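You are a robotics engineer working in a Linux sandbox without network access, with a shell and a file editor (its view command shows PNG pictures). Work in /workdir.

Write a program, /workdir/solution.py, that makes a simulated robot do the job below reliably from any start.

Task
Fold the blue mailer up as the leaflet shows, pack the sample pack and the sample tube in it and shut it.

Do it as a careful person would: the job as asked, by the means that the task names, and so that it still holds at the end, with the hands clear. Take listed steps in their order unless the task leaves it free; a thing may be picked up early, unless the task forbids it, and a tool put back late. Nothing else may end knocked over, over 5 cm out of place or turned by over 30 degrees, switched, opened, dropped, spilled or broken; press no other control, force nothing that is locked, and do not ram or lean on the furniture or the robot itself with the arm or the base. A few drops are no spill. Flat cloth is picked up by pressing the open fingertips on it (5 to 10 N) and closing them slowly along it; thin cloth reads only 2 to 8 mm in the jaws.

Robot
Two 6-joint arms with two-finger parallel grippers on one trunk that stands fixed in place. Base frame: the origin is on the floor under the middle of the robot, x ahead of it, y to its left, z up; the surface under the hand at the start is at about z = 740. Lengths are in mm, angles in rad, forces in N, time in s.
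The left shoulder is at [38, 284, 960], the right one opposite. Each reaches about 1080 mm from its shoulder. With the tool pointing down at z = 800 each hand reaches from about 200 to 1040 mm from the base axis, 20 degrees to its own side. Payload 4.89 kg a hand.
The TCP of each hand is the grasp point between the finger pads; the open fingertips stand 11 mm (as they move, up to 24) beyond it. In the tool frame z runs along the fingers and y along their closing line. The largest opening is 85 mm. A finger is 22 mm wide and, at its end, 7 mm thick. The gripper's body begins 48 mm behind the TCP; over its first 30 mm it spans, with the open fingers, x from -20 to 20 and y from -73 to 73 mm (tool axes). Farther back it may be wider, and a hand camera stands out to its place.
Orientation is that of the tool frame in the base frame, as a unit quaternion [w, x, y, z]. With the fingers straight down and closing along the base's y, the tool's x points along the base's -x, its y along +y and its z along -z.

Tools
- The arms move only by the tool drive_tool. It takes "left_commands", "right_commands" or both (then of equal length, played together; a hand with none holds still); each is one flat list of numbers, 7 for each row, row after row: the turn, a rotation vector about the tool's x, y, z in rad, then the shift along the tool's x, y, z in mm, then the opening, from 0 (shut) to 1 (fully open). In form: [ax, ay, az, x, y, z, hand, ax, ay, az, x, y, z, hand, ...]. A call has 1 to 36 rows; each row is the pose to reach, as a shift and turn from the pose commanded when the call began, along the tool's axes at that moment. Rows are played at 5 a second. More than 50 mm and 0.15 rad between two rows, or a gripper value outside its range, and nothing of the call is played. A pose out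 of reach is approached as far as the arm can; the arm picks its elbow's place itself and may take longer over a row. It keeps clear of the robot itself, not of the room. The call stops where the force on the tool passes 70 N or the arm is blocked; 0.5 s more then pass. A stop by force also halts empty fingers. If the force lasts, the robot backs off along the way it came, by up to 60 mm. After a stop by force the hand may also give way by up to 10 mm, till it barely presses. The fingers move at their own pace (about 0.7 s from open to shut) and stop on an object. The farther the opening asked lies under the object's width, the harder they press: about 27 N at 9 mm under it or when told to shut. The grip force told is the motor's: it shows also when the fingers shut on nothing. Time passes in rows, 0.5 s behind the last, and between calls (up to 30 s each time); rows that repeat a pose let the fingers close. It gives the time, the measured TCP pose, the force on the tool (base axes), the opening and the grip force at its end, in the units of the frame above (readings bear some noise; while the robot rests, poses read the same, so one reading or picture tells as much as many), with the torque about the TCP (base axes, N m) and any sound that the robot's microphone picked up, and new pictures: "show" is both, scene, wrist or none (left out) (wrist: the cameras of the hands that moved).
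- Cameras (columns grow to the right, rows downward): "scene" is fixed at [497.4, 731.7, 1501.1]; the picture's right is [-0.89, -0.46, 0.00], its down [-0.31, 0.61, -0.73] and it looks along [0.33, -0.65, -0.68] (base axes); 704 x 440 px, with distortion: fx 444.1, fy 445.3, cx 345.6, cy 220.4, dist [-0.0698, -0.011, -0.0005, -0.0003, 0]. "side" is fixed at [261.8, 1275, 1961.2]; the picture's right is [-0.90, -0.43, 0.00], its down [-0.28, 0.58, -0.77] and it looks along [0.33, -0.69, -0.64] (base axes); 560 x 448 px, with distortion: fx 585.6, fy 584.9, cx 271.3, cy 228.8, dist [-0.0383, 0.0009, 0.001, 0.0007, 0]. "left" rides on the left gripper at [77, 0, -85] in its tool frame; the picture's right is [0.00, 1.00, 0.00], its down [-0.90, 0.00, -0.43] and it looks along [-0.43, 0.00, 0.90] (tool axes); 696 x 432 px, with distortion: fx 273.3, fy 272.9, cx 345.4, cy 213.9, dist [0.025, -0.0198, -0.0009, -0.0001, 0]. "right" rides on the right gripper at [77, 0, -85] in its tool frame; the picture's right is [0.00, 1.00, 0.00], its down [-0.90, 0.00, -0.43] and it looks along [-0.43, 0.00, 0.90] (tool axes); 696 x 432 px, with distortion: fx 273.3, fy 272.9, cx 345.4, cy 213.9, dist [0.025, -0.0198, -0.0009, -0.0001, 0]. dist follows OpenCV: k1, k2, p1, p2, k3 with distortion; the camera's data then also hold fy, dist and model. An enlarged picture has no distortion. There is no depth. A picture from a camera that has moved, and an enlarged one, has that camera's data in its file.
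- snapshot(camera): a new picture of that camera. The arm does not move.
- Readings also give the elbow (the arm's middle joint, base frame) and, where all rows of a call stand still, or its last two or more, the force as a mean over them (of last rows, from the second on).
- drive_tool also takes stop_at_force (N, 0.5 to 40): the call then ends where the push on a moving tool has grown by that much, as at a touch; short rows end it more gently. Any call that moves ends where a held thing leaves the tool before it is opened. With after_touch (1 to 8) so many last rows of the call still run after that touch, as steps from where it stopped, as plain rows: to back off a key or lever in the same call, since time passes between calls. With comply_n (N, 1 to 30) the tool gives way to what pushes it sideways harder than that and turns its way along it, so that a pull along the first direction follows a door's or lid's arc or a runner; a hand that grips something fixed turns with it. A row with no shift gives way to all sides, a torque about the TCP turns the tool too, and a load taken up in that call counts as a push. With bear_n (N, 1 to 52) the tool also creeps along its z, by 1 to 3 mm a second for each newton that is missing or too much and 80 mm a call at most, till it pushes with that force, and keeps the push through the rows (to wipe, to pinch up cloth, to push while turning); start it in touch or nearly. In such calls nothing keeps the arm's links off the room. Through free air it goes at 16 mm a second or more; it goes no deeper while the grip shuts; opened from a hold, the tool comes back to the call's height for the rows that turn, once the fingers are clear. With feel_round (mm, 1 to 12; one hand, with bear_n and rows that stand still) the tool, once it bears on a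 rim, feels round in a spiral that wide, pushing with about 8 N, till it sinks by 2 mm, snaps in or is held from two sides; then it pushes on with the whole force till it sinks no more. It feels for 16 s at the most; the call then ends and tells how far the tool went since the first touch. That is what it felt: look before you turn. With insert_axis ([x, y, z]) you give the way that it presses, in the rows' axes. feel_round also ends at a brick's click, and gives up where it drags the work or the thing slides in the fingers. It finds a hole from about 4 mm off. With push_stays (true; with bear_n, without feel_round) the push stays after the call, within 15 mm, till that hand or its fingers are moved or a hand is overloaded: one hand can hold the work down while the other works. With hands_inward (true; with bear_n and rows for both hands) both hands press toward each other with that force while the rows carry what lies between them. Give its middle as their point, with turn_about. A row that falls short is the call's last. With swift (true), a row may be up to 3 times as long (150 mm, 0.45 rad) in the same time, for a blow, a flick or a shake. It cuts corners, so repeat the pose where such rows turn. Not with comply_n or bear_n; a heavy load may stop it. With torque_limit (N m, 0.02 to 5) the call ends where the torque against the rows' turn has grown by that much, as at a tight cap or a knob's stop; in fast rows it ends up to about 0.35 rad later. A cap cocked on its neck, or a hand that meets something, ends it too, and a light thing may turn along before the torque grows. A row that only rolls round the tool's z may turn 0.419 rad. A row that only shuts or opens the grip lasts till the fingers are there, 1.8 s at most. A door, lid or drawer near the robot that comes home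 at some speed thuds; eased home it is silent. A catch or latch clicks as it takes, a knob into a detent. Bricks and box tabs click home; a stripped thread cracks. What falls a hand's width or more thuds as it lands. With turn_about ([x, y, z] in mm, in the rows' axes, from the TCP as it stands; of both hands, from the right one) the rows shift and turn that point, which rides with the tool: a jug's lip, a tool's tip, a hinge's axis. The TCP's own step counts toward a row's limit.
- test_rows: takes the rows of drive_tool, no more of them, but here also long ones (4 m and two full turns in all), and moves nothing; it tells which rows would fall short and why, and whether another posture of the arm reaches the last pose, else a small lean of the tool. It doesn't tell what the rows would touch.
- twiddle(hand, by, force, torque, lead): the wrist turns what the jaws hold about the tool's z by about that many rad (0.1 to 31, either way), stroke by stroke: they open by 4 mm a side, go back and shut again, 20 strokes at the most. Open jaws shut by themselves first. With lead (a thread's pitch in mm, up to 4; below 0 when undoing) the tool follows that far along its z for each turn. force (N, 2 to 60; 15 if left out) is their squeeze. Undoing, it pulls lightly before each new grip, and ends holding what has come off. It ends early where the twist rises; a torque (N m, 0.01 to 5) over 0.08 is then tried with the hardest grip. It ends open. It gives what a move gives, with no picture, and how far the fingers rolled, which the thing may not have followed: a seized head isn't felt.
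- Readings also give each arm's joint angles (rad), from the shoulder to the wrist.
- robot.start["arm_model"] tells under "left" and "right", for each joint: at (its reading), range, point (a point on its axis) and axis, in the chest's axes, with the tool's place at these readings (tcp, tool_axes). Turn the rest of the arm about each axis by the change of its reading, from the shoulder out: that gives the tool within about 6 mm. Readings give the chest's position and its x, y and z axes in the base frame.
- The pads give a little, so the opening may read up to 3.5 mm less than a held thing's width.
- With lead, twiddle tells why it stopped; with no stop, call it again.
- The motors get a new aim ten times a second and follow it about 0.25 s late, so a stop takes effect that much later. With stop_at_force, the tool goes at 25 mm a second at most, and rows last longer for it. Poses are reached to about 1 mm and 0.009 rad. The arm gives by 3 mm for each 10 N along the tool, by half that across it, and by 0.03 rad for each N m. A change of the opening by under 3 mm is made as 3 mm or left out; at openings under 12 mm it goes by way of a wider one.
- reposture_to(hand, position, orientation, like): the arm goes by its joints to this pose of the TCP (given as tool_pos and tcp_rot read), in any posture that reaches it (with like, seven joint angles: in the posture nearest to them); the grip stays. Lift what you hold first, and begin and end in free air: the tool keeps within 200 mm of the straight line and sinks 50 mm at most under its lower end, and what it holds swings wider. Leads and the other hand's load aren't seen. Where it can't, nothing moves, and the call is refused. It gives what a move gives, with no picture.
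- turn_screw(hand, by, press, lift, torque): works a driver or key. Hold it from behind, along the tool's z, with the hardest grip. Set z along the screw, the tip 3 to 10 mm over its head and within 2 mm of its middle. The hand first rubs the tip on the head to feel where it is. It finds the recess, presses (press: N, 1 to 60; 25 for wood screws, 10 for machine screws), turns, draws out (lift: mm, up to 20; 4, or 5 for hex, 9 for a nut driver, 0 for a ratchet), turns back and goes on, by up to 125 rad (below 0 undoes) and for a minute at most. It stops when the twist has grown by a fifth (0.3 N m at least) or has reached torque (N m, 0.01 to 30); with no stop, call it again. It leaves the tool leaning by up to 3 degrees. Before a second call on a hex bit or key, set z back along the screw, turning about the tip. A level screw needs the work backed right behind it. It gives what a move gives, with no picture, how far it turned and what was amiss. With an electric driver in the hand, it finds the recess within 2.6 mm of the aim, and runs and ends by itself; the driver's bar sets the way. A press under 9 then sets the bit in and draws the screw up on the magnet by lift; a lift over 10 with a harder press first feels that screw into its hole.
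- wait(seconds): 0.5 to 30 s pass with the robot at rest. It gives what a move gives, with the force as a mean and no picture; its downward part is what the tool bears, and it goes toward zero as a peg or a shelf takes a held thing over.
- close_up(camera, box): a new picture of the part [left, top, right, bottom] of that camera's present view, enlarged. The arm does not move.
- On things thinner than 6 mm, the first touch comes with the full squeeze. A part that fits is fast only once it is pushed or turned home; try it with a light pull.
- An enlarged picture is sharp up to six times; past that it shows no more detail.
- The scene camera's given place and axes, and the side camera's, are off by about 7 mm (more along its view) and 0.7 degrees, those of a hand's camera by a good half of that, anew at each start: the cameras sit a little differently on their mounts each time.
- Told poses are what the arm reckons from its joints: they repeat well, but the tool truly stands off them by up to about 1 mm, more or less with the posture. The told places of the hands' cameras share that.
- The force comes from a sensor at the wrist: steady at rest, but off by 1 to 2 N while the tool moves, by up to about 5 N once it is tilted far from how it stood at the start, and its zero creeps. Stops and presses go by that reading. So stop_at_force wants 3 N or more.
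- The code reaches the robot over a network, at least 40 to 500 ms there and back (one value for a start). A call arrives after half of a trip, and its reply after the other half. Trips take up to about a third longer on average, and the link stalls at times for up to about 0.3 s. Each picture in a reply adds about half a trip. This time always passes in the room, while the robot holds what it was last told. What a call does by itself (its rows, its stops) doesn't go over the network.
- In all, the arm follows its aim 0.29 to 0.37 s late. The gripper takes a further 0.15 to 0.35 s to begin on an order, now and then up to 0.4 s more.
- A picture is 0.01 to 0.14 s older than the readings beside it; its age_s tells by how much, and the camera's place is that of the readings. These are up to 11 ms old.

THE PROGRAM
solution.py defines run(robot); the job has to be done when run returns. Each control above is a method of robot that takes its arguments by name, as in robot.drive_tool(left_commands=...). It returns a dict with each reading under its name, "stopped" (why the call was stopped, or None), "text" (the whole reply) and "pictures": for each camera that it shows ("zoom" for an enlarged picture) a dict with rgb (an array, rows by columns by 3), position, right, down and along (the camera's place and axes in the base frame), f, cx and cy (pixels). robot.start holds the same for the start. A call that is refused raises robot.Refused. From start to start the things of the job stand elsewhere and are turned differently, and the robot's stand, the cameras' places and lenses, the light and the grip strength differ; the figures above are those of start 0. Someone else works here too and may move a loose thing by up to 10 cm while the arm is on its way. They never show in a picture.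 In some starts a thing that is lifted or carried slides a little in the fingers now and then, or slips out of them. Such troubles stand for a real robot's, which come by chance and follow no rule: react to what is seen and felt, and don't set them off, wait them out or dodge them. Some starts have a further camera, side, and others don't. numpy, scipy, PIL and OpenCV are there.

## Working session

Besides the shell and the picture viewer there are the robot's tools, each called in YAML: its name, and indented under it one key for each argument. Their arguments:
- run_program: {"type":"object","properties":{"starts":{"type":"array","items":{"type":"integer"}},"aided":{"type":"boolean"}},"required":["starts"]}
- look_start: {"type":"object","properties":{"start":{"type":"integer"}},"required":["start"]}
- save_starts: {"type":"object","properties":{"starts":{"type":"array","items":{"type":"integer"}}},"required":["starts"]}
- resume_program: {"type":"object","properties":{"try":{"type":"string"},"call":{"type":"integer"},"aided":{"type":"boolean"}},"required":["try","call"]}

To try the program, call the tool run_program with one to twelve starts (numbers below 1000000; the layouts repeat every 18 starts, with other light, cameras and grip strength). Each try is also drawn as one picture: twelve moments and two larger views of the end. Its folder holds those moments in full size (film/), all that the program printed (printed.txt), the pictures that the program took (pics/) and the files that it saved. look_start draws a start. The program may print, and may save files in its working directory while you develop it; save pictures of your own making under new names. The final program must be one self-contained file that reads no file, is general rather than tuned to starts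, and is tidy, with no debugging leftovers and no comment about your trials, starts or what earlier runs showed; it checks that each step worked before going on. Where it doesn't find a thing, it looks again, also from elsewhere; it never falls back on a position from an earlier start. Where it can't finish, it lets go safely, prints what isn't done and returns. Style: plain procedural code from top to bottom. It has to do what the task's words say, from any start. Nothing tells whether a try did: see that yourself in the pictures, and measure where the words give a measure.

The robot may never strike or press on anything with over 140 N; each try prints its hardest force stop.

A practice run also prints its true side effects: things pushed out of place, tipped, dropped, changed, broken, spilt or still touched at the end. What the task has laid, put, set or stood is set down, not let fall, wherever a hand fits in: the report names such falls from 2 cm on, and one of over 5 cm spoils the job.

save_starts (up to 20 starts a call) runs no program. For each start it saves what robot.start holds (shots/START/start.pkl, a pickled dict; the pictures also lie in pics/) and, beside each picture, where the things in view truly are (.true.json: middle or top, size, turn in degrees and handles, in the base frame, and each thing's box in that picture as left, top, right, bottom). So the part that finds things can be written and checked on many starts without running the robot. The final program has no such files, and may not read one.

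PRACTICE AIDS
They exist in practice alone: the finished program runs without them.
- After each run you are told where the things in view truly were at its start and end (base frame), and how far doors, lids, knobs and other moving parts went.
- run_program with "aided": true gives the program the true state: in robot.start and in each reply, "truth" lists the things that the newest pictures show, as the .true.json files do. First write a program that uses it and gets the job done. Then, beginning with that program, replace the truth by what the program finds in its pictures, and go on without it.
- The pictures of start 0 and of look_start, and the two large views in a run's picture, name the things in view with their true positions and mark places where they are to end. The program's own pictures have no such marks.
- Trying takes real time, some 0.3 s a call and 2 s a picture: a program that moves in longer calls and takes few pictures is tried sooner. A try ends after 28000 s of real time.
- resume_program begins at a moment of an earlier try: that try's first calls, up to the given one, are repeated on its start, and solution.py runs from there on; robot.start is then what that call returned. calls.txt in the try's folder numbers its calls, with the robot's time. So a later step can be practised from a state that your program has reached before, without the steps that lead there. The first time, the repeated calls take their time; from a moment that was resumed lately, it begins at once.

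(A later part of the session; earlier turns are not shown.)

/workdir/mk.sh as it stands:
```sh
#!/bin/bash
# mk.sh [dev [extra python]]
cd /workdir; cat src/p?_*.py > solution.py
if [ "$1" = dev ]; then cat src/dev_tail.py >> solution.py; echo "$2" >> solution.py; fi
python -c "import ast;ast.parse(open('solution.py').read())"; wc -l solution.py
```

```bash
cd /workdir && cat src/p3*.py src/p4*.py
```

```text
# ---------------------------------------------------------------- moving
# A hand's pose is (position, rotation, opening) in the base frame.

def finger_length(opening):
    """How far the fingertips stand beyond the TCP."""
    return np.sqrt(57.5 ** 2 - (opening / 2 - 5.7) ** 2) - 33


def tips_at(point, z=DOWN, x=FRONT, opening=0, facing=None, back=0, place=None):
    """The pose that has the fingertips at a point, with these tool axes, all in the mailer's frame.

    With facing, it is the fingers' side that faces this way, back mm behind their end, that touches the point.
    """
    place = now['place'] if place is None else place
    rotation = axes(z, x)
    point = point + (back - finger_length(opening)) * rotation[:, 2]
    if facing is not None:
        across = np.abs(facing @ rotation)
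        point = point - vec(*facing) * (11 * across[0] + (opening / 2 + (6.5 if back < 7 else 12.5)) * across[1])
    return to_base(point, place), turn(UP, place[2]) @ rotation, opening


def shifted(pose, du=0, dv=0, dz=0):
    return pose[0] + turn(UP, now['place'][2]) @ (du, dv, dz), pose[1], pose[2]


def lifted(s, height=160):
    """The hand's present pose, raised to at least this height over the table; near the trunk, also moved aside."""
    position, rotation, opening = now['pose'][s]
    rise = max(0, TABLE + height - position[2])
    return within_reach(s, (position + (0, -s * rise * (position[0] < 560), rise), rotation, opening))


def viewpoint(s, eye, target):
    """The pose at which a hand's camera looks from eye to target, both given as if the mailer lay squarely."""
    square = (*(to_base(BLANK_MIDDLE)[:2] - (BLANK_MIDDLE[1], 0)), -90)
    along = unit(vec(*target) - eye)
    below = axes(along, DOWN)[:, 0]
    rotation = turn(UP, -90) @ axes(along + 0.24 * below, below)
    return within_reach(s, (to_base(eye, square) - rotation @ CAMERA_ON_TOOL, rotation, 85))


def shoulder(s):
    return vec(60, -420 * s, 960)


def spare_reach(s, pose):
    """By how much the arm could stretch further at this pose."""
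    z = pose[1][:, 2]
    wrist = pose[0] - 242 * z - shoulder(s)
    heading = np.arctan2(wrist[1], wrist[0]) - s * np.arcsin(134 / np.hypot(*wrist[:2]))
    ahead = vec(np.cos(heading), np.sin(heading), 0)
    wrist = wrist - 100 * unit(np.cross(z, np.cross(UP, ahead)))
    return 817 - np.hypot(wrist @ ahead, wrist[2])


def within_reach(s, pose):
    """The pose, drawn in toward the shoulder as far as the arm needs."""
    while spare_reach(s, pose) < 8:
        pose = (pose[0] + 4 * unit((shoulder(s) - pose[0]) * (1, 1, 0)), *pose[1:])
    return pose


def note(reply):
    now['reply'] = reply
    now['clicks'] += sum(line.count('click') for line in reply['text'].splitlines() if 'heard' in line)


def reading(s, name):
    return now['reply'][f'{HAND[s]}_{name}']


def adopt_measured_poses(sides=SIDES):
    for s in sides:
        rotation = Rotation.from_quat(np.roll(reading(s, 'tcp_rot'), -1)).as_matrix()
        now['pose'][s] = (vec(*reading(s, 'tool_pos')), rotation, now['pose'][s][2])


def as_row(start, pose):
    """A pose as drive_tool takes it: the turn and shift from start along its axes, and the opening."""
    return [*Rotation.from_matrix(start[1].T @ pose[1]).as_rotvec(), *((pose[0] - start[0]) @ start[1]), pose[2] / 85]


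def split_into_rows(paths, step, swing):
    longest = max(map(len, paths.values()))
    paths = {s: [now['pose'][s], *path, *path[-1:] * (longest - len(path))] for s, path in paths.items()}
    rows = []
    for i in range(longest):
        legs = {s: vec(*as_row(path[i], path[i + 1])) for s, path in paths.items()}
        count = int(max(max(np.linalg.norm(leg[:3]) / swing, np.linalg.norm(leg[3:6]) / step) for leg in legs.values())) + 1
        for share in np.arange(1, count + 1) / count:
            rows.append({s: (path[i][0] + share * (path[i + 1][0] - path[i][0]),
                             path[i][1] @ Rotation.from_rotvec(share * legs[s][:3]).as_matrix(), path[i + 1][2])
                         for s, path in paths.items()})
    return rows


def holds(s, name):
    return abs(reading(s, 'opening') - ITEMS[name]['width']) < 4.5 and reading(s, 'grasp_force') > 5


def check_load():
    """Makes sure that the pack or the tube, if one is being carried, is still in the fingers."""
    if now['held'] and not holds(*now['held']):
        name, now['held'] = now['held'][1], None
        raise Failed(f'the {name} slipped out of the fingers')


def move(paths, step=40, swing=0.14, show='none', **options):
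    """Takes each hand through its list of poses, in step. Gives whether a touch ended the move early."""
    rows, restarts = split_into_rows(paths, step, swing), 0
    while rows:
        batch, before = rows[:36], dict(now['pose'])
        commands = {HAND[s] + '_commands': [float(value) for row in batch for value in as_row(before[s], row[s])]
                    for s in batch[0]}
        note(now['robot'].drive_tool(show=show if len(rows) <= 36 else 'none', **commands, **options))
        now['pose'].update(batch[-1])
        stopped = now['reply']['stopped']
        if 'out of reach' in now['reply']['text']:
            adopt_measured_poses()
            raise Failed('a pose is out of reach')
        if not stopped:
            rows = rows[36:]
            continue
        row = re.search(r'row (\d+)', stopped)
        done = min(int(row[1]), len(batch)) - 1 if row else len(batch) - 1
        now['pose'].update(batch[done])
        adopt_measured_poses()
        if 'held thing' in stopped and restarts < 6:
            # Card that slides off the fingers stops the arms as a lost load would; a true loss shows in the grip.
            check_load()
            rows = split_into_rows({s: [row.get(s, before[s]) for row in rows[done:]] for s in SIDES}, 49, 0.148)
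            restarts += 1
        elif 'stop_at_force' in options:
            return True
        else:
            raise Failed('the arm was stopped: ' + stopped)
    return False


def set_opening(s, opening):
    move({s: [(*now['pose'][s][:2], opening)] * 2})


def wait(seconds):
    note(now['robot'].wait(seconds=seconds))


def hold_down(s, pose, other_path):
    """Presses the mailer on the table with one hand's fingertips, while the other hand goes along its path."""
    move({s: [shifted(pose, dz=130), shifted(pose, dz=12)], -s: other_path})
    move({s: [shifted(pose, dz=-7)]}, step=8)
    if reading(s, 'wrist_force')[2] < 4:
        raise Failed('the hand does not bear on the mailer')


def on_card(u, v, opening, z=DOWN, x=FRONT):
    return tips_at((u, v, 3), z, x, opening, facing=DOWN)


def back_off():
    """Lets go of whatever is pinched and draws both hands back along their fingers, less far toward the trunk."""
    for s in SIDES:
        position, rotation, opening = now['pose'][s]
        if position[2] < TABLE + 260:
            set_opening(s, min(85, reading(s, 'opening') + 16))
            room = 40 / max(rotation[0, 2], 0.45)
            move({s: [(position - room * rotation[:, 2], *now['pose'][s][1:])]}, step=20)


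# ---------------------------------------------------------------- looking

def hand_views():
    return [make_view(s, now['reply']['pictures'][HAND[s]]) for s in SIDES if HAND[s] in now['reply']['pictures']]


def measure(views, expected):
    """Fits the model to the pictures, with the named creases at any angle. Gives whether they bear it out."""
    for name in expected:
        now['play'].update({**dict.fromkeys(carried_by(name), 3), name: 6})
    for shift, swing in ((0, 0), (42, 30), (126, 60)):
        place, folds = now['place'], {**now['folds'], **expected}
        if shift:
            place = search(views, place, folds, shift, swing)
        place = fit(views, place, folds)[0]
        for name in expected:
            folds[name] = scan(views, place, folds, name)
        for _ in range(2):
            place, folds, _ = fit(views, place, folds)
        seen, total = support(views, place, folds)
        if seen > max(0.7 * total, 150):
            now.update(place=place, folds=folds, views=views)
            return True
    return False


def expect(angles):
    """Notes the creases that are about to be bent, and the angles at which they should come to rest."""
    now['unsure'].update(angles)


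def look():
    """Takes the hands to where they see the mailer, and measures how it lies and how far it is folded."""
    for u, v, z in ((230, -170, 310), (260, -80, 340), (190, -220, 360)):
        move({s: [lifted(s), viewpoint(s, (s * u, v, z), (0, 10, 40))] for s in SIDES}, show='wrist')
        adopt_measured_poses([s for s in SIDES if np.linalg.norm(reading(s, 'tool_pos') - now['pose'][s][0]) > 3.5])
        if measure(hand_views(), now['unsure']):
            now['unsure'] = {}
            return
    raise Failed('the mailer cannot be made out in the pictures')


def from_above(x, y, z=340, opening=85):
    return vec(x, y, TABLE + z), axes(DOWN, (-1, 0, 0)), opening


def survey():
    """Finds the blank and the table's edge, and learns from the blank how the hand cameras sit on their mounts."""
    now['mount'] = {s: np.zeros(6) for s in SIDES}
    for x, y in ((600, 200), (680, 260), (560, 330)):
        move({s: [lifted(s, 300), from_above(x, -s * y)] for s in SIDES}, show='wrist')
        views = hand_views()
        place = fit(views, search(views, (x + 180, 0, 0), now['folds'], 252, 180), now['folds'])[0]
        seen, total = support(views, place, now['folds'], reach=5)
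        if seen > max(0.45 * total, 130):
            break
    else:
        raise Failed('the mailer is not found')
    now['place'] = place
    for u, v, z in ((240, -108, 330), (290, 92, 340)):
        move({s: [viewpoint(s, (s * u, v, z), BLANK_MIDDLE)] for s in SIDES}, show='wrist')
        views += hand_views()
    for _ in range(2):
        place, _, now['mount'] = fit(views, place, now['folds'], mount_play=1)
    now.update(place=place, views=views, edge=find_edge(views[-2:]) or find_edge(views))
    seen, total = support(views, place, now['folds'])
    if seen < 0.8 * total or now['edge'] is None:
        raise Failed('the mailer or the edge of the table cannot be made out')


def look_for(name):
    """Finds the pack or the tube on the table: in the newest pictures, or else from above, here and there."""
    spot = find_item(now['views'], name, (now['edge'] + 250, 0), 640)
    for x, y in ((60, 340), (170, 440), (170, 230), (0, 520)):
        if spot is None:
            move({s: [lifted(s, 320), from_above(now['edge'] + x, -s * y)] for s in SIDES}, show='wrist')
            spot = find_item(hand_views(), name, (now['edge'] + 250, 0), 700)
    if spot is None:
        raise Failed(f'the {name} is not found')
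    return spot


# ---------------------------------------------------------------- handling the pack and the tube

def grasp_pose(s, name, spot, height, opening):
    """The pose with the jaws across a thing and their lowest corner at a height; it leans if the thing lies far off."""
    along = vec(*cos_sin(spot[2]), 0)
    along *= 1 if along @ (-1, -s, 0) > 0 else -1
    outward = unit((vec(*spot[:2], 0) - shoulder(s)) * (1, 1, 0))
    for lean in np.arange(0, 1.3, 0.1):
        rotation = axes(DOWN + lean * (outward + along * (along @ outward)) / 2, along)
        position = vec(*spot[:2], TABLE) - finger_length(ITEMS[name]['width']) * rotation[:, 2]
        if spare_reach(s, (position + (0, 0, 45), rotation)) > 8:
            break
    corner = np.abs(rotation[2, :2]) @ (11, opening / 2 + 6.5)
    return within_reach(s, (position + (0, 0, height + corner), rotation, opening))


def carry(s, path, **options):
    move({s: path}, **options)
    check_load()


def pick_up(name, spot):
    """Grips a thing and lifts it a little, following it if it has been moved. Gives the hand and where the thing lay."""
    item = ITEMS[name]
    s, wide = (1 if spot[1] < 0 else -1), item['width'] + 28
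    above = grasp_pose(s, name, spot, 130, wide)
    move({s: [lifted(s, 300), within_reach(s, shifted(above, dz=150))]})
    for _ in range(8):
        for height in (130, 32):
            move({s: [grasp_pose(s, name, spot, height, wide)]}, show='wrist')
            seen = find_item(hand_views(), name, spot, 210)
            if seen is None and coloured_share(hand_views(), name, spot, *vec(*item['colour']) / 2, 17) > 0.5:
                seen = spot
            if seen is None:
                break
            steady = np.linalg.norm((seen - spot)[:2]) < 8 and abs(wrap(2 * (seen - spot)[2])) < 12
            spot = seen
            if not steady:
                break
        else:
            move({s: [grasp_pose(s, name, spot, item['grip'], wide)]}, stop_at_force=8)
            if now['pose'][s][0][2] < grasp_pose(s, name, spot, item['grip'] + 4, wide)[0][2]:
                move({s: [grasp_pose(s, name, spot, item['grip'], item['width'] - item['squeeze'])] * 3})
                wait(0.5)
                if holds(s, name):
                    now['held'] = (s, name)
                    carry(s, [shifted(now['pose'][s], dz=CARRY)], step=12)
                    return s, spot
                set_opening(s, wide)
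        move({s: [within_reach(s, shifted(now['pose'][s], dz=max(0, above[0][2] - now['pose'][s][0][2])))]})
        if seen is None and height == 130:
            raise Failed(f'the {name} is no longer where it was')
    raise Failed(f'the {name} could not be gripped')


def set_down(s):
    """Lowers what the hand holds till it touches, lets go and lifts the hand."""
    move({s: [shifted(now['pose'][s], dz=TABLE + 14 - now['pose'][s][0][2])]}, step=4, stop_at_force=3)
    set_opening(s, min(85, reading(s, 'opening') + 16))
    now['held'] = None
    move({s: [lifted(s)]})


def footprint(name, spot, margin=0):
    half = vec(ITEMS[name]['length'], ITEMS[name]['width']) / 2 + margin
    return to_base([(a * half[0], b * half[1], 0) for a in np.linspace(-1, 1, 7) for b in (-1, 0, 1)], spot)


def free_spot(name, spot, taken):
    """The nearest place on bare table, well within reach, that keeps clear of the taken points; None if there is none."""
    s = 1 if spot[1] < 0 else -1
    spots = [vec(now['edge'] + x, -s * y, spot[2]) for x in range(110, 320, 20) for y in range(240, 440, 20)]
    for candidate in sorted(spots, key=lambda candidate: np.linalg.norm(candidate - spot)):
        around = footprint(name, candidate, 25)[None]
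        bare = np.max([read(view, 'grey', project(view, around)) for view in now['views']], 0).min() > 70
        in_reach = np.linalg.norm(candidate[:2] - shoulder(s)[:2]) < 860
        if bare and in_reach and taken.query(footprint(name, candidate)[:, :2])[0].min() > 45:
            return candidate
    return None


def carry_aside(s, spot, target):
    position, rotation, opening = now['pose'][s]
    carry(s, [(position + (*(target - spot)[:2], 0), rotation, opening)], step=20)
    set_down(s)


def swept_points(places):
    """The ground that the blank and the hands round it cover at these places, for nearest-point queries."""
    outline = np.concatenate([panel['rim'][::2, :2] for panel in PANELS.values()] + [np.reshape(CORNER_PAIRS, (-1, 2)) * 1.1])
    hands = [(s * u, v) for s in SIDES for v in range(-120, 181, 15) for u in range(150, 270 - abs(v) // 2, 15)]
    points = [to_base(np.pad(outline, ((0, 0), (0, 1))), place) for place in places]
    return cKDTree(np.concatenate(points + [to_base(np.pad(hands, ((0, 0), (0, 1))), places[-1])])[:, :2])


def clear_the_way(name):
    """Moves the pack or the tube aside if it lies where the blank is to be slid and folded."""
    places = [now['place']]
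    for _ in range(4):
        places += plan_slide(places[-1])[1]
    taken = swept_points(places)
    spot = look_for(name)
    if taken.query(footprint(name, spot)[:, :2])[0].min() > 18 or free_spot(name, spot, taken) is None:
        return
    s, spot = pick_up(name, spot)
    target = free_spot(name, spot, taken)
    carry_aside(s, spot, spot if target is None else target)
    look()


def in_box(name):
    return coloured_share(now['views'], name, now['place'], 92, 56, 15) * 184 * 112 > 0.2 * np.prod(ITEMS[name]['colour'])


def pack(name):
    """Lays the tube along the back wall, or the pack in front of it."""
    if in_box(name):
        return
    item = ITEMS[name]
    s, spot = pick_up(name, look_for(name))
    if now['pose'][s][1][2, 2] > -0.9999:
        nearer = spot + (*(130 * unit((shoulder(s)[:2] - spot[:2]))), 0)
        carry_aside(s, spot, nearer)
        s, spot = pick_up(name, nearer)
    grip = now['pose'][s][2]
    u, v, z = item['berth']

    def over(u, v, z, lean=0, opening=grip):
        return tips_at((u, v, z), (0, *vec(*cos_sin(lean))[::-1] * (1, -1)), (s, 0, 0), opening)

    low = item['grip'] + CARRY
    carry(s, [over(s * max(abs(to_mailer(now['pose'][s][0])[0]), 230), -10, low), over(s * 215, -30, low)], step=25, show='wrist')
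    seen = find_item(hand_views(), name, now['pose'][s][0], 150, lifted=CARRY)
    u = -s * u - (0 if seen is None else np.clip(to_mailer((*seen[:2], 0))[0] - s * 215, -25, 25))
    way_in = [(s * 215, -48, 94, 22), (s * 60, -48, 94, 22), (u, -36, 94, 22),
              (u, (v - 20) / 2, 62, item['lean']), (u, v, z + 16, item['lean'])]
    carry(s, [over(*point) for point in way_in], step=25)
    move({s: [over(u, v, z, item['lean'])]}, step=4, stop_at_force=4)
    set_opening(s, item['width'] + 7)
    now['held'] = None
    move({s: [over(*point, item['width'] + 7) for point in (*way_in[:1:-1], (u, -70, 190, 0))]}, step=25)
    look()
    if not in_box(name):
        raise Failed(f'the {name} is not seen in the box')
```

```bash
cd /workdir && cat src/p5*.py
```

```text
# ---------------------------------------------------------------- laying the mailer out

def lies_at(place, depth):
    """Whether the mailer lies squarely before the robot, with the middle of its base this far behind the table's edge."""
    per_degree, allowed = (4, 8) if depth == OVERHANGING else (2.5, 13)
    return abs(place[0] - now['edge'] - depth) + per_degree * abs(wrap(place[2] + 90)) < allowed and abs(place[1]) < 20


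def in_notch(corner, place, gap, height, way=1):
    return tips_at((*(corner + gap * np.sign(corner)), height), DOWN, (way, 0, 0), place=place)


def plan_slide(place):
    """The notches for the left and the right hand, and the places that the blank passes in one go."""
    def reach(pair, place):
        return min(spare_reach(s, in_notch(corner, place, 5, 40)) for s, corner in zip(SIDES, pair))

    wanted = wrap(-90 - place[2])
    options = []
    for pair in CORNER_PAIRS + [pair[::-1] for pair in CORNER_PAIRS]:
        line = wrap(place[2] + 90 + np.degrees(np.arctan2(pair[1][1] - pair[0][1], pair[1][0] - pair[0][0])))
        swing = np.clip(wanted, -47 - line, 47 - line)
        if abs(line) < 52:
            cost = min(abs(wanted - swing), 25) + 0.3 * abs(wanted - swing) + 0.3 * max(abs(line), abs(line + swing))
            options.append((cost + 9 * max(0, 5 - reach(pair, place)), pair, swing))
    _, pair, swing = min(options)
    start, goal = to_base(BLANK_MIDDLE, place)[:2], vec(now['edge'] + FOLDING + BLANK_MIDDLE[1], 0)
    if abs(wanted) > 50:
        goal[0] = max(min(goal[0], 750), now['edge'] + 100)
    path = [(*middle, place[2]) for middle in np.linspace(start, goal, int(np.linalg.norm(goal - start) / 15) + 2)]
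    path += [(*goal, yaw) for yaw in place[2] + np.linspace(0, swing, int(abs(swing) / 3.5) + 2)]
    places = [place]
    for x, y, yaw in path[1:]:
        following = vec(*to_base(np.negative(BLANK_MIDDLE), (x, y, yaw))[:2], wrap(yaw))
        if reach(pair, following) < min(5, reach(pair, places[-1])):
            break
        places.append(following)
    return np.array(pair), places


def cage_path(s, corner, places):
    """One hand's poses for a slide: down into its notch, along the table with the blank, and out again."""
    midway = places[0][2] + wrap(places[-1][2] - places[0][2]) / 2
    way = 1 if vec(*cos_sin(midway)) @ (-1, -0.3 * s) > 0 else -1
    track = [(places[0], 10)] + [(place, 0) for place in places]
    ahead = np.array([in_notch(corner, *stage, 0)[0][0] for stage in track]) - now['edge']
    # The fingertip bears lightly on the table, lest it ride up on the card; but it must clear the edge to come onto it.
    heights = [1.6 if x < 2 and ahead[i:].max() > x + 3 else -1.2 for i, x in enumerate(ahead)]
    stages = ([(*track[0], height) for height in (150, 40, 14)] + [(*stage, height) for stage, height in zip(track, heights)]
              + [(places[-1], 0, 6), (places[-1], 5, 40)])
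    poses = [in_notch(corner, *stage, way) for stage in stages]
    return [within_reach(s, poses[0]), *poses[1:]]


def lay_out_blank():
    """Slides and turns the flat blank, caged between two fingertips, till its front wall overhangs the table's edge."""
    for _ in range(9):
        if lies_at(now['place'], FOLDING):
            break
        pair, places = plan_slide(now['place'])
        paths = {s: cage_path(s, corner, places) for s, corner in zip(SIDES, pair)}
        move({s: paths[s][:3] for s in SIDES}, show='wrist')
        seen, total = support(hand_views(), now['place'], now['folds'], reach=14)
        if seen > 0.7 * total:
            move({s: paths[s][3:5] for s in SIDES}, step=6)
            if not move({s: paths[s][5:-2] for s in SIDES}, step=16, stop_at_force=16):
                move({s: paths[s][-2:] for s in SIDES}, step=20)
                now['place'] = places[-1]
        look()
    if not lies_at(now['place'], FOLDING):
        raise Failed('the blank does not come to lie at the edge of the table')


def slide_box(depth):
    """Takes the box by its front wall, draws that upright and slides the box to this depth behind the table's edge."""
    def grip(wall, radius, opening, place=None):
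        rise = vec(0, *vec(*cos_sin(wall)) * (-1, 1))
        return tips_at(vec(30, -61.4, 1.5) + radius * rise, -rise, (1, 0, 0), opening, place=place)

    goal = vec(now['edge'] + depth, 0, -90)
    wall = np.clip(now['folds']['front wall'] + 2, 70, 88)
    expect({'front wall': 85})
    move({1: [grip(wall, 150, 36), grip(wall, 42, 36)], -1: [parked(-1)]})
    move({1: [grip(wall, 42, 0)] * 2})
    if not 1.5 < reading(1, 'opening') < 7:
        raise Failed('the front wall is not in the fingers')
    move({1: [grip(88, 42, 0), grip(88, 42, 0, goal)]}, step=25)
    set_opening(1, 30)
    move({1: [grip(88, 130, 30, goal)]})
    now['place'] = goal
    look()


def bring_box_to(depth):
    for _ in range(3):
        if not lies_at(now['place'], depth):
            slide_box(depth)
    if not lies_at(now['place'], depth):
        raise Failed('the box does not come to lie where it should')


def packing_depth():
    """As far behind the edge as the arms still work well, so that nothing that slips can fall off the table."""
    return np.clip(716 - now['edge'], FOLDING, 135)


def parked(s):
    return tips_at((s * 300, -40, 200), (-s * 0.3, 0, -1), FRONT, 85)


# ---------------------------------------------------------------- folding

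def require(crease, lowest, highest=120):
    if not lowest <= now['folds'][crease] <= highest:
        raise Failed(f"the {crease} stays at {now['folds'][crease]:.0f} degrees")


def behind_front(angle, radius, hinge, u, z):
    """Shut fingers against the underside of what lies in front of a crease at v = hinge and is raised by an angle."""
    cos, sin = cos_sin(angle)
    facing = vec(0, sin, cos)
    point = vec(u, hinge - radius * cos, 1.5 + radius * sin) - 1.5 * facing
    return tips_at(point, z, DOWN, facing=facing, back=np.interp(angle, (15, 35), (6, 0)))


def crease_back_wall():
    """Holds the back wall down and lifts all that lies before it, so that the lid then stands off the table."""
    def lever(angle):
        return behind_front(angle, 174, 61.4, -25, (0.4, 0.87, -0.42))

    if now['folds']['back wall'] > 19:
        return
    if now['folds']['back wall'] < 4:
        lay_out_blank()
    holder = on_card(-20, 98, 50, (-0.1, -0.1, -1), (1, 1, 0))
    expect({'back wall': 26})
    hold_down(1, holder, [shifted(lever(0), 0, -45, 110), shifted(lever(0), 0, -45, -12)])
    move({-1: [shifted(lever(0), dz=-10), *map(lever, range(0, 71, 10))]}, step=30)
    move({-1: [*map(lever, range(60, -1, -15)), shifted(lever(0), 0, -5, -10), shifted(lever(0), -50, -45, -10)]})
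    move({1: [shifted(holder, dz=20)]}, step=5)
    move({1: [shifted(holder, 20, -85, 60)]}, step=20)
    move({1: [shifted(holder, 20, -92, 1), shifted(holder, 20, -92, 1), shifted(holder, 20, -92, 30)]}, step=12)
    look()
    require('back wall', 19)


def behind_back(angle, radius, u, z, back=0):
    """Shut left fingers against the outside of the back wall, the lid or the tuck flap, raised by an angle."""
    cos, sin = cos_sin(angle)
    rise, facing = vec(0, cos, sin), vec(0, -sin, cos)
    return tips_at(vec(u, 61.4, 1.5) + radius * rise - 1.5 * facing, z, -rise, facing=facing, back=back)


def under_tuck(angle):
    return behind_back(angle, 202, -87.5, (0.8, np.interp(angle, (25, 90), (0.3, 0)), -0.58), back=16)


def fold_back_wall():
    """Raises the back wall by the far end of the lid, then presses the wall itself well past upright."""
    start = np.clip(now['folds']['back wall'] - 11, 12, 64)
    beside = shifted(under_tuck(start), -75, -20, 10)
    expect({'back wall': 84})
    hold_down(1, on_card(0, -28, 70, (0, 0.76, -0.65)), [shifted(beside, -30, -40, 130), beside])
    steep = (0.4, -0.25, -0.88)
    over = [behind_back(*stage, steep) for stage in ((120, 200, -68), (126, 125, -56), (135, 54, -45))]
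    move({-1: [*map(under_tuck, np.linspace(start, 110, 10)), *over]}, step=30)
    move({-1: [behind_back(angle, 54, -45, steep) for angle in (144, 153)]}, step=8)
    wait(8)
    move({-1: [behind_back(144, 54, -45, steep), *over[::-1], *map(under_tuck, (110, 95, 80, 70)), shifted(under_tuck(70), -80)]}, step=30)
    move({1: [shifted(now['pose'][1], 0, -40, 80)]})
    look()
    require('back wall', 77, 95)


def fold_front_wall():
    """Lifts the front wall from under its overhanging edge and presses it well past upright."""
    def push(angle):
        return behind_front(angle, 51, -61.4, -30, (0.4, 0.87, -np.interp(angle, (20, 120), (0.42, 0.9))))

    start = np.clip(now['folds']['front wall'] - 15, 0, 60)
    expect({'front wall': 85})
    hold_down(1, on_card(15, 16, 70), [shifted(push(start), -20, -60, 110), shifted(push(start), 0, -45, -12)])
    move({-1: [shifted(push(start), 0, -start / 6, -10), *map(push, np.linspace(start, 156, 12))]}, step=20)
    wait(8)
    move({-1: [*map(push, (135, 115, 95, 75, 62)), shifted(push(62), 0, -30, 20)]})
    look()
    require('front wall', 77, 95)


def fold_ears(s):
    """Sweeps the two ears of one side round, low down, till they lie almost flat against their walls."""
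    def push(end, angle):
        (cos_wall, sin_wall), (cos, sin) = cos_sin(82), cos_sin(angle)
        rise, inward, outward = vec(0, end * cos_wall, sin_wall), vec(0, -end * sin_wall, cos_wall), vec(s, 0, 0)
        facing = cos * inward - sin * outward
        point = vec(s * 100, end * 61.4, 1.5) + 17 * rise + 43 * (cos * outward + sin * inward) - 1.5 * facing
        cos_turn, sin_turn = cos_sin(np.interp(angle, (0, 70, 165), (-8, 0, 38)))
        return tips_at(point, (-s * cos_turn, end * sin_turn, -np.interp(angle, (70, 165), (1.1, 1.5))), DOWN, facing=facing)

    ears = {-1: f'{HAND[s]} front ear', 1: f'{HAND[s]} back ear'}
    ends = [end for end in ears if now['folds'][ears[end]] < EAR_UP]
    expect({ears[-1]: 76, ears[1]: 90})
    for end in ends:
        start = np.clip(now['folds'][ears[end]] - 20, 0, 40)
        behind = shifted(push(end, start), dv=end * 28 * (1 - start / 60))
        if end == ends[0]:
            hold_down(-s, on_card(-s * 15, -4, 36, (s * 0.25, 0, -1), (-s, 0, 0)), [shifted(behind, s * 50, 0, 130)])
        move({s: [shifted(behind, s * 50, 0, 30), behind, *(push(end, angle) for angle in np.linspace(start, 163, 9))]}, step=25)
        wait(4)
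        move({s: [*(push(end, angle) for angle in (140, 115, 90, 70)), shifted(push(end, 70), s * 60, 0, 30)]})
    look()
    for ear in ears.values():
        require(ear, EAR_UP)


def fork(s, u, v, z, slope, opening):
    """Jaws that point inward and down by a slope, one above the other, with the outer fingertip at (u, v, z)."""
    cos, sin = cos_sin(slope)
    return tips_at(vec(s * u, v, z) + vec(-s * sin, 0, cos) * opening / 2, (-s * cos, 0, -sin), FRONT, opening)


def fork_behind_side(s, angle, radius, v, slope, opening):
    cos, sin = cos_sin(angle)
    return fork(s, 103.2 + radius * cos + 2 * sin, v, 1.5 + radius * sin - 2 * cos, slope, opening)


def crease_side(s):
    """Bends the two creases of a side that would else stay straight: at the foot and at the top of the outer wall."""
    def pinch(wall, top, opening=0, depth=1.8):
        cos, sin = cos_sin(wall + top)
        u, z = vec(103.2, 1.5) + 63.2 * vec(*cos_sin(wall)) + depth * vec(cos, sin)
        return tips_at((s * u, 0, z), (-s * cos, 0, -sin), FRONT, opening)

    outer, top = f'{HAND[s]} outer wall', f'{HAND[s]} wall top'
    bring_box_to(OVERHANGING)
    wall = max(36, now['folds'][outer])
    holder = on_card(-s * 40, 4, 24)
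    expect({outer: 42, top: 54})
    if now['folds'][outer] < 20:
        hold_down(-s, holder, [fork(s, 260, -48, 130, 45, 36), fork(s, 260, -48, 50, 36, 36), fork(s, 260, -48, -2, 36, 36)])
        lift = [fork_behind_side(s, angle, 112, v, 36, 36) for angle, v in ((5, -48), (15, -42), (25, -15), (36, 0))]
        move({s: [fork(s, 245, -48, -12, 36, 36), fork(s, 220, -48, -12, 36, 36), *lift]}, step=15)
    else:
        hold_down(-s, holder, [pinch(wall, now['folds'][top], 40, 120), pinch(wall, now['folds'][top], 40, 45)])
    move({s: [pinch(wall, 0, 13, 45)] * 2})
    move({s: [pinch(wall, 0, 13)]}, step=15)
    move({s: [pinch(wall, 0)] * 2})
    if not 1.5 < reading(s, 'opening') < 7:
        raise Failed(f'the {HAND[s]} inner wall is not in the fingers')
    move({s: [pinch(angle, 0) for angle in (50, 65, 78, 89)]})
    move({-s: [shifted((*holder[:2], 34), dz=15), shifted(holder, dz=110), parked(-s)]})
    move({s: [pinch(*angles) for angles in ((75, 25), (62, 50), (52, 75), (42, 98))]})
    wait(5)
    move({s: [pinch(44, 75), pinch(46, 58)]})
    set_opening(s, 30)
    move({s: [pinch(46, 58, 30, 100)]})
    look()
    require(outer, 28, 60)
    require(top, 38, 75)


def right_back_wall():
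    """Tips the back wall forward again after the work on the ears has pushed it back."""
    beside = shifted(under_tuck(64), -90)
    expect({'back wall': 84})
    hold_down(1, on_card(45, -4, 24), [shifted(beside, -30, -90, 50), beside])
    move({-1: [*map(under_tuck, (64, 76, 91, 80)), shifted(under_tuck(80), -90)]}, step=30)
    look()


def close_side(s):
    """Raises the outer wall, rolls the inner wall over the ears and presses it home till its two tabs click."""
    def jaws(z, slope, opening):
        return fork(s, 104.7, -4, z, slope, opening)

    def astride(z):
        return tips_at((s * 94, -4, z), opening=42)

    outer, top, inner = (f'{HAND[s]} {part}' for part in ('outer wall', 'wall top', 'inner wall'))
    bring_box_to(packing_depth())
    if now['folds']['front wall'] < 81:
        slide_box(packing_depth())
    if now['folds']['back wall'] < 81:
        right_back_wall()
    now['clicks'] = 0
    holder = on_card(-s * 48, -4, 24)
    expect({outer: 90, top: 90, inner: 90})
    if now['folds'][outer] < 80:
        hold_down(-s, holder, [fork(s, 240, -4, 150, 60, 46), fork(s, 215, -4, 48, 34, 46)])
        move({s: [fork(s, 150, -4, 46, 34, 46), jaws(54, 34, 46)]}, step=10)
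        move({s: [jaws(53, 50, 42), jaws(52, 66, 37)]}, step=8, swing=0.07)
        move({s: [jaws(46, 80, 32), jaws(36, 90, 28), jaws(24, 90, 29)]}, step=6, swing=0.07)
        if reading(s, 'opening') > 38:
            raise Failed(f'the {inner} does not roll over')
    else:
        hold_down(-s, holder, [astride(140), astride(80)])
    for tightest, depth in ((9.6, 56), (9.0, 54), (8.4, 52)):
        if now['pose'][s][0][2] > TABLE + 70:
            move({s: [astride(80)] * 2 + [astride(24)]}, step=15)
        move({s: [jaws(13, 90, 30)]}, step=8)
        for opening in (24, 18, 14, 10.3, 9.3, 8.3, 7):
            if reading(s, 'opening') > tightest and now['clicks'] < 2:
                move({s: [jaws(13, 90, opening)] * 2})
        wait(1)
        move({s: [tips_at((s * 99.8, -4, 13), opening=24)] * 2})
        move({s: [tips_at((s * 99.8, -4, 85), opening=24)]})
        move({s: [tips_at((s * 97, -4, 85))] * 2 + [tips_at((s * 97, -4, 70))]})
        move({s: [tips_at((s * 97, -4, depth))]}, step=4)
        move({s: [tips_at((s * 97, -4, 85))]})
        if now['clicks'] >= 2:
            break
    clicks = now['clicks']
    look()
    require(outer, 84, 96)
    if clicks < 2:
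        raise Failed(f'the tabs of the {inner} do not click home')
    for name in (outer, top, inner, f'{HAND[s]} front ear', f'{HAND[s]} back ear'):
        now['folds'][name], now['play'][name] = 90, 0


def fold_wing(s):
    """Pushes a wing of the lid round, then takes lid and wing between the jaws and squeezes the wing flat."""
    def push(angle):
        cos, sin = cos_sin(angle)
        facing = vec(-s * sin, -cos, 0)
        return tips_at(vec(s * 92, 59, 118) + 37 * vec(s * cos, -sin, 0) - 1.5 * facing, slant, DOWN, facing=facing)

    def astride(u, opening, gap):
        return tips_at((s * (u + 6.6), 62.9 + gap - opening / 2, 118), slant, DOWN, opening)

    wing, slant = f'{HAND[s]} wing', (-s * 0.8, 0, -0.6)
    bring_box_to(packing_depth())
    start = np.clip(now['folds'][wing] - 15, 0, 60)
    leaning_back = max(0, 2.1 * (90 - now['folds']['back wall']) - now['folds']['lid'])
    behind = shifted(push(start), dv=20 * (1 - start / 60) + leaning_back)
    expect({wing: 100})
    hold_down(-s, on_card(-s * 18, -24, 44), [shifted(behind, s * 90, -50, 50), shifted(behind, s * 60, 0, 30)])
    move({s: [behind, *map(push, np.linspace(start, 72, 6))]}, step=20)
    move({s: [astride(102, 42, 7)] * 2})
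    move({s: [astride(88, 42, 7), astride(70, 38, 5), astride(54, 32, 3)]}, step=15)
    move({s: [astride(54, 24, 1), astride(54, 9.5, 0), astride(54, 9.5, 0)]})
    wait(3)
    move({s: [astride(*stage) for stage in ((54, 26, 2), (58, 36, 4), (80, 44, 6), (110, 44, 6), (170, 44, 6))]}, step=25)
    look()
    require(wing, 92)


def on_rim(s):
    return tips_at((s * 108, -8, 64.2), (-s * 0.42, 0, -0.907), (s, 0, 0), 40)


def along_lid(angle):
    """The way that the lid, or a flap on it, leads when it is tipped forward from upright by an angle."""
    cos, sin = cos_sin(angle)
    return vec(0, -sin, cos)


def on_tuck(lid, tuck, opening=0, back=0):
    """Jaws that take the tuck flap between them from its free edge; the wrist cannot point far above level."""
    point = vec(25, 61.4, 64.5) + 119.6 * along_lid(lid) + 22 * along_lid(lid + tuck)
    way = along_lid(min(lid + tuck, 96 - lid / 4))
    return tips_at(point + back * way, -0.9 * way - (0.42, 0, 0), (1, 0, 0), opening)


def bend_by_tuck(bent, seconds, rest):
    """Pinches the tuck flap, bends lid and flap to a pair of angles for a while, and lets go of them at rest."""
    lid, tuck = now['folds']['lid'] + now['folds']['back wall'] - 90, now['folds']['tuck']
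    wide, detour = (30, (90, -90, 0)) if lid < 20 else (44, (0, 0, 90))
    way_in = [shifted(on_tuck(lid, tuck, wide, 88), *detour), on_tuck(lid, tuck, wide, 88), on_tuck(lid, tuck, wide, 58)]
    expect({'lid': rest[0], 'tuck': rest[1] - 5})
    hold_down(-1, on_rim(-1), way_in)
    move({1: [on_tuck(lid, tuck, wide)]})
    move({1: [on_tuck(lid, tuck)] * 2})
    if not 1.5 < reading(1, 'opening') < 7:
        raise Failed('the tuck flap is not in the fingers')
    move({1: [on_tuck(*angles) for angles in np.linspace((lid, tuck), bent, 7)[1:]]})
    if seconds:
        wait(seconds)
    move({1: [on_tuck(*angles) for angles in np.linspace(bent, rest, 4)[1:]]})
    set_opening(1, 30)
    move({1: [on_tuck(*rest, 30, 68)]})
    look()


def fold_tuck():
    """Bends the tuck flap to a right angle, no more: its spring is what keeps the lid shut."""
    bring_box_to(packing_depth())
    bend_by_tuck((-2, 96), 0, (-1, 52))
    require('tuck', 35, 70)


def shut_lid():
    """With one finger on the lid and one on the tuck flap, tips the lid over and steers the flap in behind the front wall."""
    def astride(lid, tuck, opening, slope):
        outside, closing = along_lid(lid + tuck - 90), along_lid(slope - 90)
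        point = hinge + 119.6 * along_lid(lid) + 34 * along_lid(lid + tuck) + outside * (1.5 + 6.5 * max(0, closing @ outside))
        return tips_at(point + closing * opening / 2, -along_lid(slope), (1, 0, 0), opening)

    def on_lid(lid):
        """The back finger stays on its spot of the lid, and the hand rolls about it to lift the front finger clear."""
        slope = np.interp(lid, (68, 72, 78, 84, 90), (31, 22, 10, 0, -6))
        point = hinge + 84 * along_lid(lid) + 1.5 * along_lid(lid - 90) - along_lid(slope - 90) * 43 / 2
        return tips_at(point, -along_lid(slope), (1, 0, 0), 43)

    hinge = vec(-10, 61.4, 64.5)
    stages = [(2, 55, 48, 0), (5, 70, 48, 0), (10, 85, 48, 0), (20, 95, 48, 0), (35, 104, 46, 5),
              (48, 112, 43, 14), (57, 116, 42, 22), (63, 116, 42, 28), (68, 112, 43, 31)]
    if 30 < now['folds']['lid'] < 66:
        # A lid that hangs half shut would sink under the finger before the flap has turned in, so it is bent back first.
        bend_by_tuck((-30, 58), 8, (10, 58))
        require('lid', -10, 30)
    if now['folds']['lid'] < 10:
        bring_box_to(packing_depth())
    lid = now['folds']['lid'] - 4
    first = astride(lid, now['folds']['tuck'], 52, 0) if lid < 30 else on_lid(lid)
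    expect({'lid': 90, 'tuck': 90})
    hold_down(-1, on_rim(-1), [shifted(first, 90, -90, 70), shifted(first, dz=60), shifted(first, dz=8)])
    for stage in stages:
        if lid < min(stage[0], 30):
            move({1: [astride(*stage)]}, step=10)
    move({1: [on_lid(angle) for angle in (72, 78, 84, 90, 93) if angle > lid]}, step=8, swing=0.08)
    wait(8)
    move({1: [shifted(on_lid(90), dz=100)]})
    now['folds']['tuck'] = 90
    look()
    if now['folds']['lid'] > 70:
        now['folds']['lid'] = lid_by_its_print(now['views'])
    require('lid', 87)


# ---------------------------------------------------------------- the job

STEPS = [('find the mailer', survey),
         ('clear the tube out of the way', clear_the_way, TUBE),
         ('clear the pack out of the way', clear_the_way, PACK),
         ('lay the blank out', lay_out_blank),
         ('crease the back wall', crease_back_wall),
         ('fold the back wall up', fold_back_wall),
         ('fold the front wall up', fold_front_wall),
         ('fold the left ears in', fold_ears, -1),
         ('fold the right ears in', fold_ears, 1),
         ('crease the left side', crease_side, -1),
         ('crease the right side', crease_side, 1),
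         ('close the left side', close_side, -1),
         ('close the right side', close_side, 1),
         ('fold the left wing', fold_wing, -1),
         ('fold the right wing', fold_wing, 1),
         ('pack the tube', pack, TUBE),
         ('pack the pack', pack, PACK),
         ('fold the tuck flap', fold_tuck),
         ('shut the lid', shut_lid)]


def recover():
    """After a step went wrong: sets down what is held, gets the hands clear and sees how things stand."""
    for action in (let_go, back_off, look):
        try:
            action()
        except (Failed, now['robot'].Refused) as trouble:
            print(f'while getting clear: {trouble}')


def let_go():
    if now['held']:
        set_down(now['held'][0])


def run(robot):
    now.clear()
    now.update(robot=robot, reply=robot.start, clicks=0, held=None, unsure={}, place=vec(760, 0, -90), views=[],
               folds=dict.fromkeys(CREASES, 0.0), play=dict.fromkeys(CREASES, 0),
               pose={s: (None, None, 85) for s in SIDES})
    adopt_measured_poses()
    for number, (what, step, *arguments) in enumerate(STEPS):
        for _ in range(4):
            try:
                step(*arguments)
                break
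            except (Failed, robot.Refused) as trouble:
                print(f'{what}: {trouble}')
                recover()
        else:
            print('Not done: ' + ', '.join(left[0] for left in STEPS[number:]) + '.')
            return
    print('The mailer is folded, packed and shut.')
```

```bash
cd /workdir && cat src/dev_tail.py; cat m6.py; cat ms.py | head -120
```

```text
# ================= DEV
import sys, os, pickle, glob, time, traceback
DEV = dict(n=0, old={}, t0=time.time())
def dlog(*a):
    with open('log.txt', 'a') as f: f.write(' '.join(map(str, a)) + '\n')
def short(n):
    n = n.replace('blue mailer ', '')
    return {'lid': 'lid', 'tuck': 'tf', 'left wing': 'llw', 'right wing': 'rlw'}.get(n) or ''.join(w[0] for w in n.split())
def truth(): return {t['name']: t for t in now['reply'].get('truth', [])}
_note = note
def note(r):
    _note(r); DEV['n'] += 1; f = sys._getframe(1)
    while f.f_code.co_name in ('move', 'wait', 'set_opening'): f = f.f_back
    DEV['where'] = f'{f.f_code.co_name}:{f.f_lineno}'; DEV['pending'] = True
    T = truth(); a = {short(k): t['now'] for k, t in T.items() if 'now' in t}
    ch = {k: v for k, v in a.items() if abs(v - DEV['old'].get(k, 0)) > 1.5}; DEV['old'].update(ch); s = ' '.join(f'{k}={v:.0f}' for k, v in ch.items())
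    if 'close_side' in DEV['where']: h = 'lr'[DEV['step'] % 2 == 0]; s += ' <' + ' '.join(f"{a.get(h + k, -1):.1f}" for k in ('ow', 'wt', 'iw')) + '>'
    for k in ('blue mailer', PACK, TUBE):
        if k in T:
            v = np.r_[T[k]['centre'], T[k]['yaw'], T[k].get('tilt', 0)]
            if np.abs(v - DEV['old'].get(k, 0)).max() > 1.5: DEV['old'][k] = v; s += f' {k.split()[1]}{np.round(v).astype(int).tolist()}'
    M = turn(UP, now['place'][2])
    F = ' '.join(f"{HAND[h][0]}{np.round(M.T @ reading(h, 'wrist_force')).astype(int).tolist()}w{reading(h, 'opening'):.1f}".replace(' ', '') for h in SIDES)
    extra = [l[:160] for l in r['text'].splitlines() if 'heard' in l or 'reach' in l] + ([r['stopped'][:90]] if r['stopped'] else [])
    dlog(f"  {DEV['n']} {r['time_s']} {DEV['where']} {s} | {F}", *extra)
_measure = measure
def measure(views, expected):
    t = time.process_time(); ok = _measure(views, expected); T = truth(); m = T.get('blue mailer')
    err = [np.round(M, 1).tolist() for h in SIDES for M in [np.array(reading(h, 'tool_pos')) - now['pose'][h][0]]]
    a = {short(k): t['now'] for k, t in T.items() if 'now' in t}
    d = ' '.join(f"{short(k)}={v:.0f}" + (f"({a[short(k)]:.0f})" if short(k) in a else '') for k, v in now['folds'].items() if now['play'][k])
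    dlog('MEASURE', ok, np.round(now['place'], 1).tolist(), (m['centre'][:2], m['yaw']) if m else '', support(views, now['place'], now['folds']), d, 'err', err, f'{time.process_time() - t:.1f}s')
    return ok
_find_item = find_item
def find_item(views, name, *a, **k):
    r = _find_item(views, name, *a, **k); t = truth().get(name)
    dlog('ITEM', name, None if r is None else np.round(r).tolist(), (t['centre'], t['yaw']) if t else ''); return r
_support = support
def support(views, place, folds, reach=2):
    r = _support(views, place, folds, reach)
    if reach > 4: dlog('SUPPORT', reach, r)
    return r
def key(r): return np.r_[r['left_tool_pos'], r['right_tool_pos'], r['time_s'] * .5]
def keep(number):
    state = {k: v for k, v in now.items() if k not in ('robot', 'reply', 'views')}
    views = [(v['side'], {k: x for k, x in v.items() if k not in ('side', 'purity', 'blueness', 'dark', 'grey', PACK, TUBE)}) for v in now['views']]
    name = f"/workdir/states/{os.path.basename(os.getcwd())}_{number}"
    pickle.dump((number, state, views, DEV['old']), open(name + '.pkl', 'wb')); np.save(name + '.npy', key(now['reply']))
def run(robot):
    now.clear()
    now.update(robot=robot, reply=robot.start, clicks=0, held=None, unsure={}, place=vec(760, 0, -90), views=[],
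               folds=dict.fromkeys(CREASES, 0.0), play=dict.fromkeys(CREASES, 0), mount={s: np.zeros(6) for s in SIDES},
               pose={s: (None, None, 85) for s in SIDES})
    adopt_measured_poses(); first = 0
    if robot.start['time_s'] > 1:
        d, f = min((np.linalg.norm(np.load(f) - key(robot.start)) - 1e-3 * int(f[:-4].split('_')[-1]), f) for f in glob.glob('/workdir/states/*.npy'))
        if 'state' in DEV: d, f = 0, f"/workdir/states/{DEV['state']}.npy"
        first, state, views, DEV['old'] = pickle.load(open(f[:-3] + 'pkl', 'rb')); now.update(state, views=[make_view(*v) for v in views]); dlog('RESUMED', f, d)
        if d > 3: print('no state'); return
        DEV.get('setup', lambda: None)()
    for number, (what, step, *arguments) in enumerate(STEPS):
        if number < first: continue
        if number >= DEV.get('last', 99): return
        DEV['step'] = number; keep(number); dlog('==', number, what, 'after call', DEV['n'], f"real {time.time() - DEV['t0']:.0f}s")
        for _ in range(DEV.get('tries', 4)):
            try:
                step(*arguments)
                break
            except (Failed, robot.Refused) as trouble:
                print(f'{what}: {trouble}'); dlog('TROUBLE', trouble)
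                recover()
            except Exception:
                dlog(traceback.format_exc()); print(traceback.format_exc()[-400:]); return
        else:
            print('Not done: ' + what); return
        if number == 0: dlog('edge', now['edge'], now['mount'])
    print('The mailer is folded, packed and shut.')
from ms import *
r=load('L8_17'); CFG['verbose']=True
try: steps(17,19,'z')
except Failed as e: print('FAILED',e)
"""Runs the final program's steps in my own MuJoCo model, with vision replaced by the model's state."""
import numpy as np, pickle, glob, sys, mysim
src=''.join(open(f).read() for f in sorted(glob.glob('/workdir/src/p*.py')))
G={}; exec(compile(src,'sol','exec'),G); now=G['now']; globals().update({k:v for k,v in G.items() if k[0]!='_'})
SH={n:(''.join(w[0] for w in n.split()) if ' ' in n else n) for n in CREASES}; SH.update({'tuck':'tf','left wing':'llw','right wing':'rlw'})
VIEW=dict(az=215,el=25); CFG=dict(verbose=False,old={},snap=None,n=0)
def st(): return now['reply']['state']
def log(tag):
    s=st(); r=now['robot']; ch={k:v for k,v in s['ang'].items() if abs(v-CFG['old'].get(k,0))>1.5}; CFG['old'].update(ch)
    print(f"{now['reply']['time_s']} {tag}: {np.round(s['c'][:2]).astype(int).tolist()} {s['yaw']:.0f}",' '.join(f'{k}={v:.0f}' for k,v in ch.items()),'|',r.notes())
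def measure(views,expected):
    s=st(); now['place']=vec(*s['c'][:2],s['yaw']); now['folds']={n:s['ang'][SH[n]] for n in CREASES}; log('look'); return True
def find_item(views,name,centre,span,lifted=0):
    p,y,t=st()['items'][name[7:]]; return vec(p[0],p[1],y)
def in_box(name): return bool((abs(to_mailer(st()['items'][name[7:]][0])[:2])<(90,55)).all())
_note=G['note']
def note(r):
    _note(r); CFG['n']+=1
    if len(r['state']['latched'])>CFG.get('lat',0): CFG['lat']=len(r['state']['latched']); now['clicks']+=2
    if CFG['verbose']:
        f=sys._getframe(2); log(f'  {CFG["n"]} {f.f_code.co_name}:{f.f_lineno}')
    if CFG['snap'] and CFG['n'] in CFG['snap']: now['robot'].snap(str(CFG['n']),**VIEW)
def survey():
    for x,y in ((600,200),): move({s:[lifted(s,300),from_above(x,-s*y)] for s in SIDES})
    measure([],{}); 
    for u,v,z in ((240,-108,330),(290,92,340)): move({s:[viewpoint(s,(s*u,v,z),BLANK_MIDDLE)] for s in SIDES})
    now['edge']=now['robot'].args[2]; measure([],{})
G.update(coloured_share=lambda *a:1,measure=measure,find_item=find_item,in_box=in_box,note=note,hand_views=lambda:[],support=lambda *a,**k:(1,1),read=lambda v,l,p:np.full((1,21),200),project=lambda v,p:p)
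def new(**kw):
    r=mysim.Robot(**kw); now.clear(); CFG.update(old={},lat=0,n=0)
    now.update(robot=r,reply=r.start,clicks=0,held=None,unsure={},place=vec(760,0,-90),views=[0],folds=dict.fromkeys(CREASES,0.),play=dict.fromkeys(CREASES,0),pose={s:(None,None,85) for s in SIDES},edge=r.args[2])
    adopt_measured_poses(); return r
def save(n): pickle.dump((now,CFG['old'],CFG['lat']),open(f'/tmp/ms_{n}.pkl','wb'))
def load(n):
    a,CFG['old'],CFG['lat']=pickle.load(open(f'/tmp/ms_{n}.pkl','rb')); now.clear(); now.update(a); CFG['n']=0; return now['robot']
def steps(a,b,tag='s'):
    for i in range(a,b):
        what,f,*args=STEPS[i]; print('==',i,what); (survey if i==0 else f)(*args); now['views']=[0]; save(f'{tag}{i+1}')
LAY={0:((823,76),140,631,(708,411,123),(944,-314,65)),4:((820,30),32,582,(808,428,-172),(747,-313,-56)),12:((758,-5),-115,632,(780,306,178),(969,-342,23)),
 15:((710,154),-101,579,(914,525,30),(782,-155,119)),16:((704,94),-87,581,(906,374,177),(719,-324,-150)),9:((726,102),-64,581,(744,337,90),(740,-263,1)),
 14:((769,3),-131,585,(897,361,41),(747,-311,110)),8:((746,-67),-55,580,(794,280,130),(814,-353,-37)),17:((713,-33),-95,580,(739,266,-25),(945,-298,-164)),2:((760,2),-63,635,(717,403,158),(766,-338,-49))}
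def layout(k):
    c,y,e,p,t=LAY[k]; return new(c=c,yaw=y,edge=e,items=(('pack',p[:2],p[2],(85,52,19)),('tube',t[:2],t[2],(136,26,17))))
```

```bash
cd /workdir && ./mk.sh dev "DEV['tries']=4"
```

```text
1363 solution.py
```

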